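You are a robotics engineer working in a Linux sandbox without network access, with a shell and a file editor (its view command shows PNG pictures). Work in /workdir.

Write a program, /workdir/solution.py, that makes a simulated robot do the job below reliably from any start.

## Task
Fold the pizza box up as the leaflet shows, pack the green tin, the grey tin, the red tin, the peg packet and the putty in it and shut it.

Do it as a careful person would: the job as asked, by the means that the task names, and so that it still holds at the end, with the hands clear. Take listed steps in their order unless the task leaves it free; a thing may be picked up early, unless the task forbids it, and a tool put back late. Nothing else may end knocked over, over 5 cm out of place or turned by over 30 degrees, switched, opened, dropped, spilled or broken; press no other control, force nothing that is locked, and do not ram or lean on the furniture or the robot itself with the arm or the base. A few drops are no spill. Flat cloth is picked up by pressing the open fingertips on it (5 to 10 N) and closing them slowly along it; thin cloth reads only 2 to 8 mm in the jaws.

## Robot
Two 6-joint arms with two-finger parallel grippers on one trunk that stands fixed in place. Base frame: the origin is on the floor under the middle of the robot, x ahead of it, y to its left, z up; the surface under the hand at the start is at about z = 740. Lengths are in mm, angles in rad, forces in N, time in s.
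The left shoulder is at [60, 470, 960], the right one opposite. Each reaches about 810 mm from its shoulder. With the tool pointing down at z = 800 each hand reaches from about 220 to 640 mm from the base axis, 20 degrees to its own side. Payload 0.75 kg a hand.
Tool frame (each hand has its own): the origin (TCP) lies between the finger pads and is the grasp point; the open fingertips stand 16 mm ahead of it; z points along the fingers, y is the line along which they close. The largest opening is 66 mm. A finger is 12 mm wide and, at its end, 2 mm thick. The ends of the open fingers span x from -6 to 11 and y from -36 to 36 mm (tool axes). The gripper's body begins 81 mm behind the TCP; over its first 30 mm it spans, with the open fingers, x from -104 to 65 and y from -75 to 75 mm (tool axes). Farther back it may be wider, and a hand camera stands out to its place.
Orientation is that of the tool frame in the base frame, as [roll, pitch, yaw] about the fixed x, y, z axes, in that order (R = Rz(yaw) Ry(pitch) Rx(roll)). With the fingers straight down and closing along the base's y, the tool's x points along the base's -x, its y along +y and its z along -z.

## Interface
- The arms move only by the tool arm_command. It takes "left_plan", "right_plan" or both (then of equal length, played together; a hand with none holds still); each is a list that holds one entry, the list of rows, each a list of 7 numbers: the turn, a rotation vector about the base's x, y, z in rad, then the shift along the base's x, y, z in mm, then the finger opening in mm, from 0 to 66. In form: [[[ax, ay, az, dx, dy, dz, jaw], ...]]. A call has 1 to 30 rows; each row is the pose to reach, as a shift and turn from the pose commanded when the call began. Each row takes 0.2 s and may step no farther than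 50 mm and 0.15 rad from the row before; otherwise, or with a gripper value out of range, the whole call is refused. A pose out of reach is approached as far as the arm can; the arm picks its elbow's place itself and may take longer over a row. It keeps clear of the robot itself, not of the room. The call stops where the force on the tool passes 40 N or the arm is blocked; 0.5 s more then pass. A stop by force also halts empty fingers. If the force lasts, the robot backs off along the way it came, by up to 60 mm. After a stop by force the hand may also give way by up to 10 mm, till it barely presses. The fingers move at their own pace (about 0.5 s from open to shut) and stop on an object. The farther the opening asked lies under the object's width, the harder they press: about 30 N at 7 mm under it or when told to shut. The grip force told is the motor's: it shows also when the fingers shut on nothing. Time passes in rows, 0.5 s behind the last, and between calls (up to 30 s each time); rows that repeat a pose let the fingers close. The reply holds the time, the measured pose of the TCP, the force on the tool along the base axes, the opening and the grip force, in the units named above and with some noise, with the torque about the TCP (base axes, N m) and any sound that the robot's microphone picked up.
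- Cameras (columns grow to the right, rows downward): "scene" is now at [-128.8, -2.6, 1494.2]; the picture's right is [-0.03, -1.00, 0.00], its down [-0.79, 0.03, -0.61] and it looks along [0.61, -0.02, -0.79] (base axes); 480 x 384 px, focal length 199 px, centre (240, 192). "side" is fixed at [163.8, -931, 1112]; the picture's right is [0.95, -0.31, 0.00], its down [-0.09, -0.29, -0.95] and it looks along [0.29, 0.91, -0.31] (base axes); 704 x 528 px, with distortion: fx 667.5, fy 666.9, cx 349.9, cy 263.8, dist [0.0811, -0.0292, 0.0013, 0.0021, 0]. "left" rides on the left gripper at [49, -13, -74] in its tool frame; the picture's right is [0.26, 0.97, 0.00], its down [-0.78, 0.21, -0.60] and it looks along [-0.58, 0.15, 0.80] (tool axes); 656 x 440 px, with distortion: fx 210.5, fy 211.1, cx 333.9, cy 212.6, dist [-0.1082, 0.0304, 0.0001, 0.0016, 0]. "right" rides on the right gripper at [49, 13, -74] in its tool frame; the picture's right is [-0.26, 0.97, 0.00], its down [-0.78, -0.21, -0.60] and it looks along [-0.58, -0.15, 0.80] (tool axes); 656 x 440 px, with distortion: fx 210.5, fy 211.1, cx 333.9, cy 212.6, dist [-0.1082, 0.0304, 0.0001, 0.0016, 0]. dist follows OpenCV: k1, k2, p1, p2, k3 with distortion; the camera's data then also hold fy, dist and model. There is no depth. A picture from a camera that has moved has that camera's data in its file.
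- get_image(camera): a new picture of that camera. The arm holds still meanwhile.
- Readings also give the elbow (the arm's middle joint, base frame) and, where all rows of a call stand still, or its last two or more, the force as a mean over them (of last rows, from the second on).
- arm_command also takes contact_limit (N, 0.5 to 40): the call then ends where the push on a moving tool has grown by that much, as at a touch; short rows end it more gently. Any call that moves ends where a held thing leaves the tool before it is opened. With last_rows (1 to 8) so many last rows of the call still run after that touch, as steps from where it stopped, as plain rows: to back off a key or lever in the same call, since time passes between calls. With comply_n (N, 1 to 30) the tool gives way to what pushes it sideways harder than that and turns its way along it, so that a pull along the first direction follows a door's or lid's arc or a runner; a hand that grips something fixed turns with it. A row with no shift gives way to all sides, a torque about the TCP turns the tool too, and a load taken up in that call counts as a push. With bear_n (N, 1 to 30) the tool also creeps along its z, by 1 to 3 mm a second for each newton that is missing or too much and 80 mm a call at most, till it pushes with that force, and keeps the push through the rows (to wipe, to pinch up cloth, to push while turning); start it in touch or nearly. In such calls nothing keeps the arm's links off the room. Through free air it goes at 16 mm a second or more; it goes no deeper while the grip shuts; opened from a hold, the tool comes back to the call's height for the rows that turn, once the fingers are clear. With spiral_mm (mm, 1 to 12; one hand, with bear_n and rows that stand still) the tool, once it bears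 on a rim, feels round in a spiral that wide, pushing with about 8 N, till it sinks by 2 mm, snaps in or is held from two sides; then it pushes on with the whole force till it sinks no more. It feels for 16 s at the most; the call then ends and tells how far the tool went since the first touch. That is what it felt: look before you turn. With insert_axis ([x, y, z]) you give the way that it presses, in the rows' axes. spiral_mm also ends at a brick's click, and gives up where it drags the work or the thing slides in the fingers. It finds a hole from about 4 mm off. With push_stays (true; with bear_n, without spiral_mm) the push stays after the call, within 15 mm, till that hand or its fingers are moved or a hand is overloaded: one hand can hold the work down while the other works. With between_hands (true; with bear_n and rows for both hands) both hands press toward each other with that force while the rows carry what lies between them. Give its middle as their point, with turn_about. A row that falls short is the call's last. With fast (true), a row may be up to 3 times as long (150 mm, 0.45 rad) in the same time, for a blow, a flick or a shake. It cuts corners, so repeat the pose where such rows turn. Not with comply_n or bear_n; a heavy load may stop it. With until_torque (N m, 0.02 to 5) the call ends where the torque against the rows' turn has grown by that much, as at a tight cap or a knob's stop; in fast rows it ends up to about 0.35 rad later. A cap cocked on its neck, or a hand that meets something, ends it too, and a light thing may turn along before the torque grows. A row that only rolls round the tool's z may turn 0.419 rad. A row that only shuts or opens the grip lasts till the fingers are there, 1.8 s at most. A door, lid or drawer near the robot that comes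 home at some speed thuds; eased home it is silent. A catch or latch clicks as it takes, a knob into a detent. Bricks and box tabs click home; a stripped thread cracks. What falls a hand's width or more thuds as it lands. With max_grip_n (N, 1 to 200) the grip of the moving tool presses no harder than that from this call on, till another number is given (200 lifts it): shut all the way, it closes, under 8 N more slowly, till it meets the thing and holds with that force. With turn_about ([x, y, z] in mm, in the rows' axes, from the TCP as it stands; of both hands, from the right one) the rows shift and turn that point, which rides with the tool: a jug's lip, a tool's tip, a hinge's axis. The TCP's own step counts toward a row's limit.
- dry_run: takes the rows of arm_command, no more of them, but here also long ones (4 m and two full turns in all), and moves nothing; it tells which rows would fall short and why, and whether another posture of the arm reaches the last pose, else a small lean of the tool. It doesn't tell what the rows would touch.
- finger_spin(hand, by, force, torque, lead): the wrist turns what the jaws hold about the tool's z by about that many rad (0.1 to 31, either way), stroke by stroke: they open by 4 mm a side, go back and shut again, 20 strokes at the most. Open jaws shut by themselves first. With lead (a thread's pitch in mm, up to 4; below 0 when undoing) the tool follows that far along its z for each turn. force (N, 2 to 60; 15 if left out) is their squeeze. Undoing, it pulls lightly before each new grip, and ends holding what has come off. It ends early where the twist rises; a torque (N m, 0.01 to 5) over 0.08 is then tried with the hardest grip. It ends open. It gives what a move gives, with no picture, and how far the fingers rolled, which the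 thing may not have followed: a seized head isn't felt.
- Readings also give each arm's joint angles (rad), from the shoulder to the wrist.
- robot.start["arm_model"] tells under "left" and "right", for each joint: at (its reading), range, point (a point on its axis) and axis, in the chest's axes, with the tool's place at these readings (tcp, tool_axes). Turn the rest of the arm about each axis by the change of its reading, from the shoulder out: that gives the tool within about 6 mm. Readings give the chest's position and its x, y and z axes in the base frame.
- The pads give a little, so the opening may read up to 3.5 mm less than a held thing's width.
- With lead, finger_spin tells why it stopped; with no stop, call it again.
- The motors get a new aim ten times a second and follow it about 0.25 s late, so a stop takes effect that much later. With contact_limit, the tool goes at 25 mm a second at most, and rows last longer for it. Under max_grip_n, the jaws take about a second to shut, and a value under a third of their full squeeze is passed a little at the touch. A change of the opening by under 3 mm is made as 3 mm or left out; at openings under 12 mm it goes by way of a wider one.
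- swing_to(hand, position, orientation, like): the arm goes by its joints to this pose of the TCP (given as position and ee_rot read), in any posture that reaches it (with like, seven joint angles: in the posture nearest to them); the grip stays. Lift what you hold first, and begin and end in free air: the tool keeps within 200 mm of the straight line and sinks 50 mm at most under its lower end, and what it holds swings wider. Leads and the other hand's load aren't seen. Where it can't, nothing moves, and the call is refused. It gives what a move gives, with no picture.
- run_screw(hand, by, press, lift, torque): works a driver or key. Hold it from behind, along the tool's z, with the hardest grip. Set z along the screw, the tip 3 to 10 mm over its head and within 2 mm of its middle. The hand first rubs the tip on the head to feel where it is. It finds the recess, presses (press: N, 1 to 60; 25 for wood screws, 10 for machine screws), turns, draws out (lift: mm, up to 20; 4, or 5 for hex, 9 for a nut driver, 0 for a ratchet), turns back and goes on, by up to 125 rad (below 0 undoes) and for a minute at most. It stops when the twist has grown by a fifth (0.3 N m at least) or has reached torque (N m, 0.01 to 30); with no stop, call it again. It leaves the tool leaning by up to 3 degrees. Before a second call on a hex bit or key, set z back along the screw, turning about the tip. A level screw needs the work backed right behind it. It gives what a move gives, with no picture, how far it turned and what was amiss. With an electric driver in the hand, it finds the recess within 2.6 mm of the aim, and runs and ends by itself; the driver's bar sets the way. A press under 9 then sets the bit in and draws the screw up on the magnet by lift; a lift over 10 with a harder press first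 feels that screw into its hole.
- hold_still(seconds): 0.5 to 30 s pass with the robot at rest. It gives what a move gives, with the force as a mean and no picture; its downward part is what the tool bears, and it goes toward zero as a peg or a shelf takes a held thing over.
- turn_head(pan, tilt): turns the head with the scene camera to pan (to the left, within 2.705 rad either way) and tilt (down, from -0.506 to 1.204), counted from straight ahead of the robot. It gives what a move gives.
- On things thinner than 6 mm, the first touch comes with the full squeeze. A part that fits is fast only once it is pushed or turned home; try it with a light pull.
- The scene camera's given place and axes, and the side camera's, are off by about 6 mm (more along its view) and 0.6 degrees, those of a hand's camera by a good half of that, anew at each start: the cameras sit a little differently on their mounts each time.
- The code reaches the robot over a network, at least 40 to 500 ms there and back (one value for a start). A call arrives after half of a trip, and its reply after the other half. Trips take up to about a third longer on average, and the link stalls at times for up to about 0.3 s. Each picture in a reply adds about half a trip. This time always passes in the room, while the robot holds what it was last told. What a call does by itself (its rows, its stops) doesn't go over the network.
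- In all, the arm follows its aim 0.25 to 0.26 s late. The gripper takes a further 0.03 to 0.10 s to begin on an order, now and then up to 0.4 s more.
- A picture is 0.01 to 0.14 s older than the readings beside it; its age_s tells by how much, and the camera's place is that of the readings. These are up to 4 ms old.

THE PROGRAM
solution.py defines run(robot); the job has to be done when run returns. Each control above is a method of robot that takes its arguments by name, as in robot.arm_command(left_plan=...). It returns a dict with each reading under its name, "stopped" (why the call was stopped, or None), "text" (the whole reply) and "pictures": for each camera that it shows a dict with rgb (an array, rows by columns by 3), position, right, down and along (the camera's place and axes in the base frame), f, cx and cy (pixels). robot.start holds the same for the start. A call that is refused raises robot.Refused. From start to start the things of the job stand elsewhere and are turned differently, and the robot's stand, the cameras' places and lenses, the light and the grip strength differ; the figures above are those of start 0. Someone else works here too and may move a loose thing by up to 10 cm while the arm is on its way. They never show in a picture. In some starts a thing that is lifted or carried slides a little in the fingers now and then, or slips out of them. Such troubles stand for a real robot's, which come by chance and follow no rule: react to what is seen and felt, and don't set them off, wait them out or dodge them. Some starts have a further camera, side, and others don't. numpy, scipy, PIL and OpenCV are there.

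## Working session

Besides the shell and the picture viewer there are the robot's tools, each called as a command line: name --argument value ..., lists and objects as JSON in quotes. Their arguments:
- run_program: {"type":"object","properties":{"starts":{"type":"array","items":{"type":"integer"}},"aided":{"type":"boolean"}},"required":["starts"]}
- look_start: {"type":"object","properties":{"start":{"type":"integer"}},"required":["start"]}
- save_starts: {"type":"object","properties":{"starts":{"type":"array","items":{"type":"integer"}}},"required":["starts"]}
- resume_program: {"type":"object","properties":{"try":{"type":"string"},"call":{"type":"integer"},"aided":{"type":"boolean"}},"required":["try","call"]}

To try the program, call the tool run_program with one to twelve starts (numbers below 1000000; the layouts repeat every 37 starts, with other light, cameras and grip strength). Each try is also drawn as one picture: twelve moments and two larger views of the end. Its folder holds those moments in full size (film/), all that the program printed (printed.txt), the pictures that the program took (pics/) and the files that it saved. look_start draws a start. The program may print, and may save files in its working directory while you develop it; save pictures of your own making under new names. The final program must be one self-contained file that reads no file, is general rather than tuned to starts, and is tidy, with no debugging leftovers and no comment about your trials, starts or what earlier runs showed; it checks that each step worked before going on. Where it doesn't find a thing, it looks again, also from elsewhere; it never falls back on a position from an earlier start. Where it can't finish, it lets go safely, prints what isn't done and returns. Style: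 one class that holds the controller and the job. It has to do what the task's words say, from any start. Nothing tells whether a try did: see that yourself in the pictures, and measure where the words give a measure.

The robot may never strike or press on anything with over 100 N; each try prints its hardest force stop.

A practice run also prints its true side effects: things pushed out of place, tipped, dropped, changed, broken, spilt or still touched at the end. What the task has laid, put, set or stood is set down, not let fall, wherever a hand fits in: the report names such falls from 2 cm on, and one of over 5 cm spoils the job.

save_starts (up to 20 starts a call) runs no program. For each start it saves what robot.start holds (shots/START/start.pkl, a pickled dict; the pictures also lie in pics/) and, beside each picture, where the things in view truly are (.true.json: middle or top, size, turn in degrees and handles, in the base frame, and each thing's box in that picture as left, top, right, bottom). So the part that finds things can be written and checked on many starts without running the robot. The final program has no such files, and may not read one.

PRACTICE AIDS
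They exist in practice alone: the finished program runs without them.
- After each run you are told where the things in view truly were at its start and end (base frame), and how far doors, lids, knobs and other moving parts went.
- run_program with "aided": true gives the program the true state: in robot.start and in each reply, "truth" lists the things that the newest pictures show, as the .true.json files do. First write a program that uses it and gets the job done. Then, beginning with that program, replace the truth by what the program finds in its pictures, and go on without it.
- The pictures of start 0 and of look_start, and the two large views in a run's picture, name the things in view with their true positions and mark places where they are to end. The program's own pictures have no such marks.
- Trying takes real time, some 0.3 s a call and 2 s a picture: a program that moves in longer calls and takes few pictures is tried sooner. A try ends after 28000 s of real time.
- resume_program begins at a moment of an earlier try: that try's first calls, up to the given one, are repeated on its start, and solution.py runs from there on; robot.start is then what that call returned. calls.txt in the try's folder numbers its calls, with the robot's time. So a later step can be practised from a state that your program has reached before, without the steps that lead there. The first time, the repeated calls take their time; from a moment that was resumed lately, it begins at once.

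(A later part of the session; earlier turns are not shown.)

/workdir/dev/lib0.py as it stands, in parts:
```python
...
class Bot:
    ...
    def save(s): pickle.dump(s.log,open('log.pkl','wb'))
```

```bash
cd /workdir && cmp solution.py tmp/solution_v4.py && for d in runs/092_* runs/093_*; do cmp -s solution.py $d/solution.py || echo "differs: $d"; done; echo "checked $(ls -d runs/092_* runs/093_* | wc -l) tries"
for d in runs/092_* runs/093_*; do echo "$d: $(tr '\n' '|' < $d/printed.txt)"; done
python3 - <<'E'
import glob
from PIL import Image, ImageDraw
ds=sorted(glob.glob('runs/093_*'))
W=Image.new('RGB',(4*400,3*320))
for i,d in enumerate(ds):
    im=Image.open(d+'/film.png').convert('RGB').crop((1075,450,1200,550)).resize((400,320),Image.LANCZOS)
    ImageDraw.Draw(im).text((4,4),d.split('_')[-1],fill=(255,0,0))
    W.paste(im,((i%4)*400,(i//4)*320))
W.save('tmp/ends_093.png')
E
ls runs/093_start2001/film
```

```text
checked 24 tries
runs/092_start114: The box is folded, packed and shut.|
runs/092_start118: Trouble with the far side: stopped in row 3 (left hand): the force on the tool passed its limit at 40 N (the readings are from after the stop); the commanded pose is now the measured one|The box is folded, packed and shut.|
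runs/092_start127: Trouble with the near side: the fingertip slid off the near side|Trouble with the near side: the fingertip slid off the near side|The box is folded, packed and shut.|
runs/092_start145: The box is folded, packed and shut.|
runs/092_start159: The box is folded, packed and shut.|
runs/092_start186: Trouble with laying the blank out: the putty slipped from the fingers|The box is folded, packed and shut.|
runs/092_start39: Trouble with the near side: the fingertip slid off the near side|The box is folded, packed and shut.|
runs/092_start49: Trouble with the near side: the fingertip slid off the near side|Trouble with the near side: the fingertip slid off the near side|Trouble with the front wall: the inner wall isn't between the fingers|The box is folded, packed and shut.|
runs/092_start51: Trouble with the near side: the fingertip slid off the near side|Trouble with the near side: the fingertip slid off the near side|The box is folded, packed and shut.|
runs/092_start61: The box is folded, packed and shut.|
runs/092_start64: The box is folded, packed and shut.|
runs/092_start70: The box is folded, packed and shut.|
runs/093_start2001: Trouble with the near side: the fingertip slid off the near side|Trouble with the near side: the fingertip slid off the near side|Trouble with the front wall: the inner wall isn't between the fingers|The box is folded, packed and shut.|
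runs/093_start2012: Trouble with the near side: the near side stands at only 39 degrees|The box is folded, packed and shut.|
runs/093_start2023: Trouble with the front wall: the inner wall isn't between the fingers|The box is folded, packed and shut.|
runs/093_start2034: The box is folded, packed and shut.|
runs/093_start2045: The box is folded, packed and shut.|
runs/093_start2056: Trouble with laying the blank out: the peg packet slipped from the fingers|The box is folded, packed and shut.|
runs/093_start2067: The box is folded, packed and shut.|
runs/093_start2078: The box is folded, packed and shut.|
runs/093_start2089: Trouble with the near side: the fingertip slid off the near side|Trouble with the front wall: the inner wall isn't between the fingers|Trouble with packing the putty: the putty slipped from the fingers|The box is folded, packed and shut.|
runs/093_start2100: The box is folded, packed and shut.|
runs/093_start2111: The box is folded, packed and shut.|
runs/093_start2122: Trouble with the front wall: the inner wall isn't between the fingers|The box is folded, packed and shut.|
00_0s.png
01_32s.png
02_79s.png
03_109s.png
04_164s.png
05_236s.png
06_346s.png
07_481s.png
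08_668s.png
09_789s.png
10_925s.png
11_1041s.png
```

View /workdir/tmp/ends_093.png

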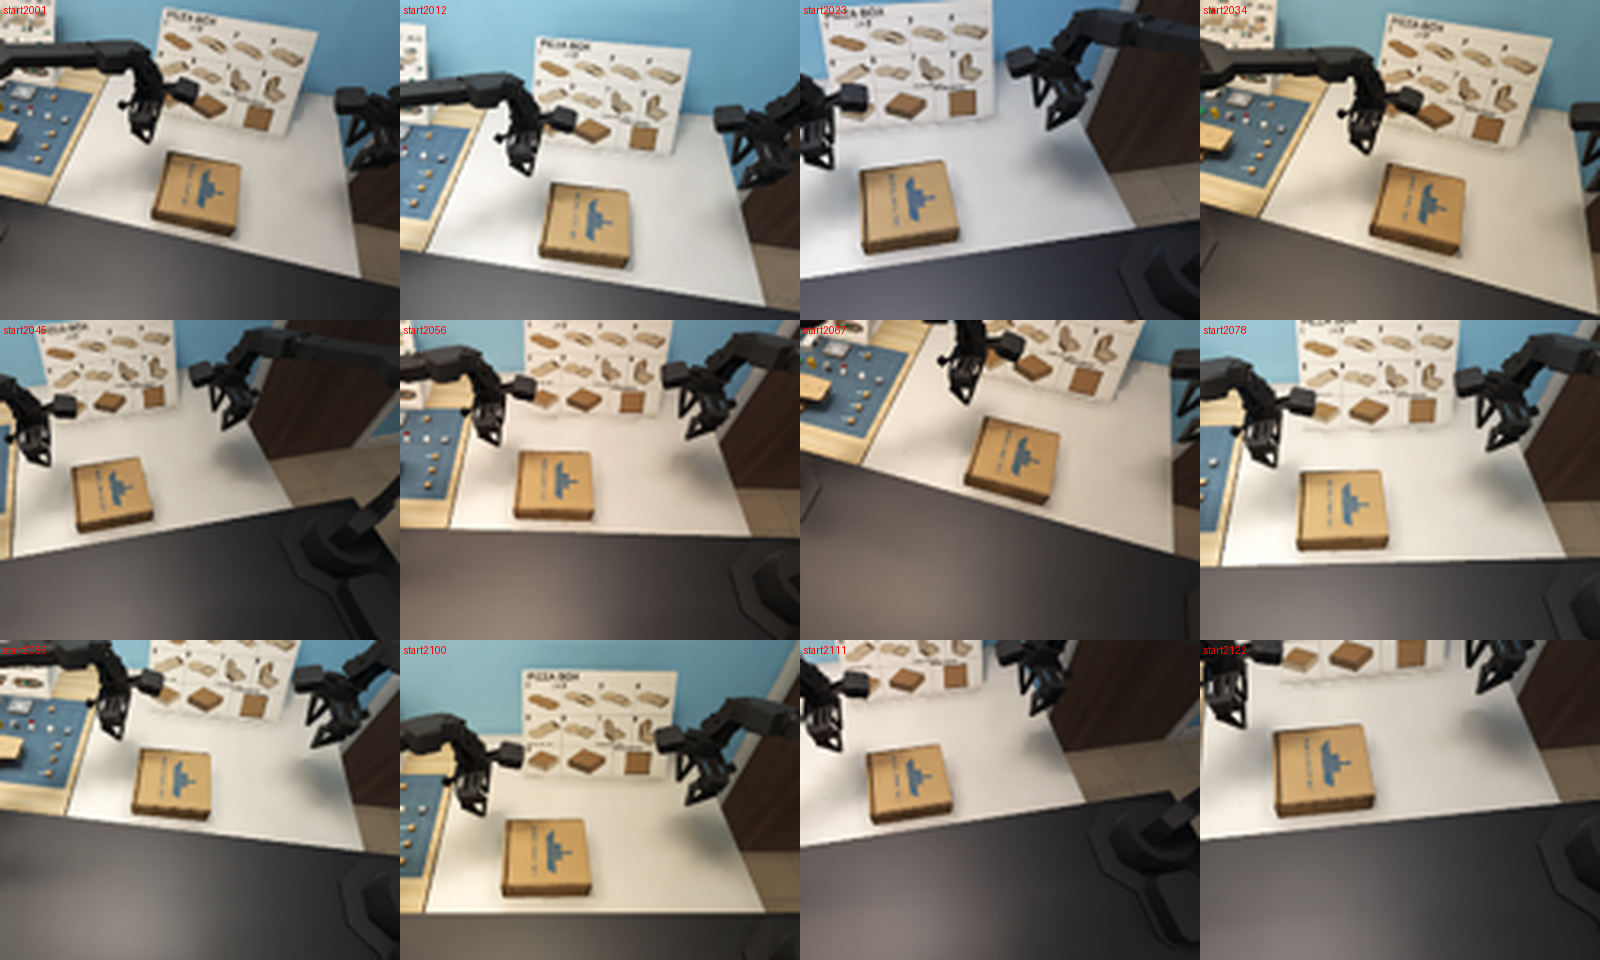

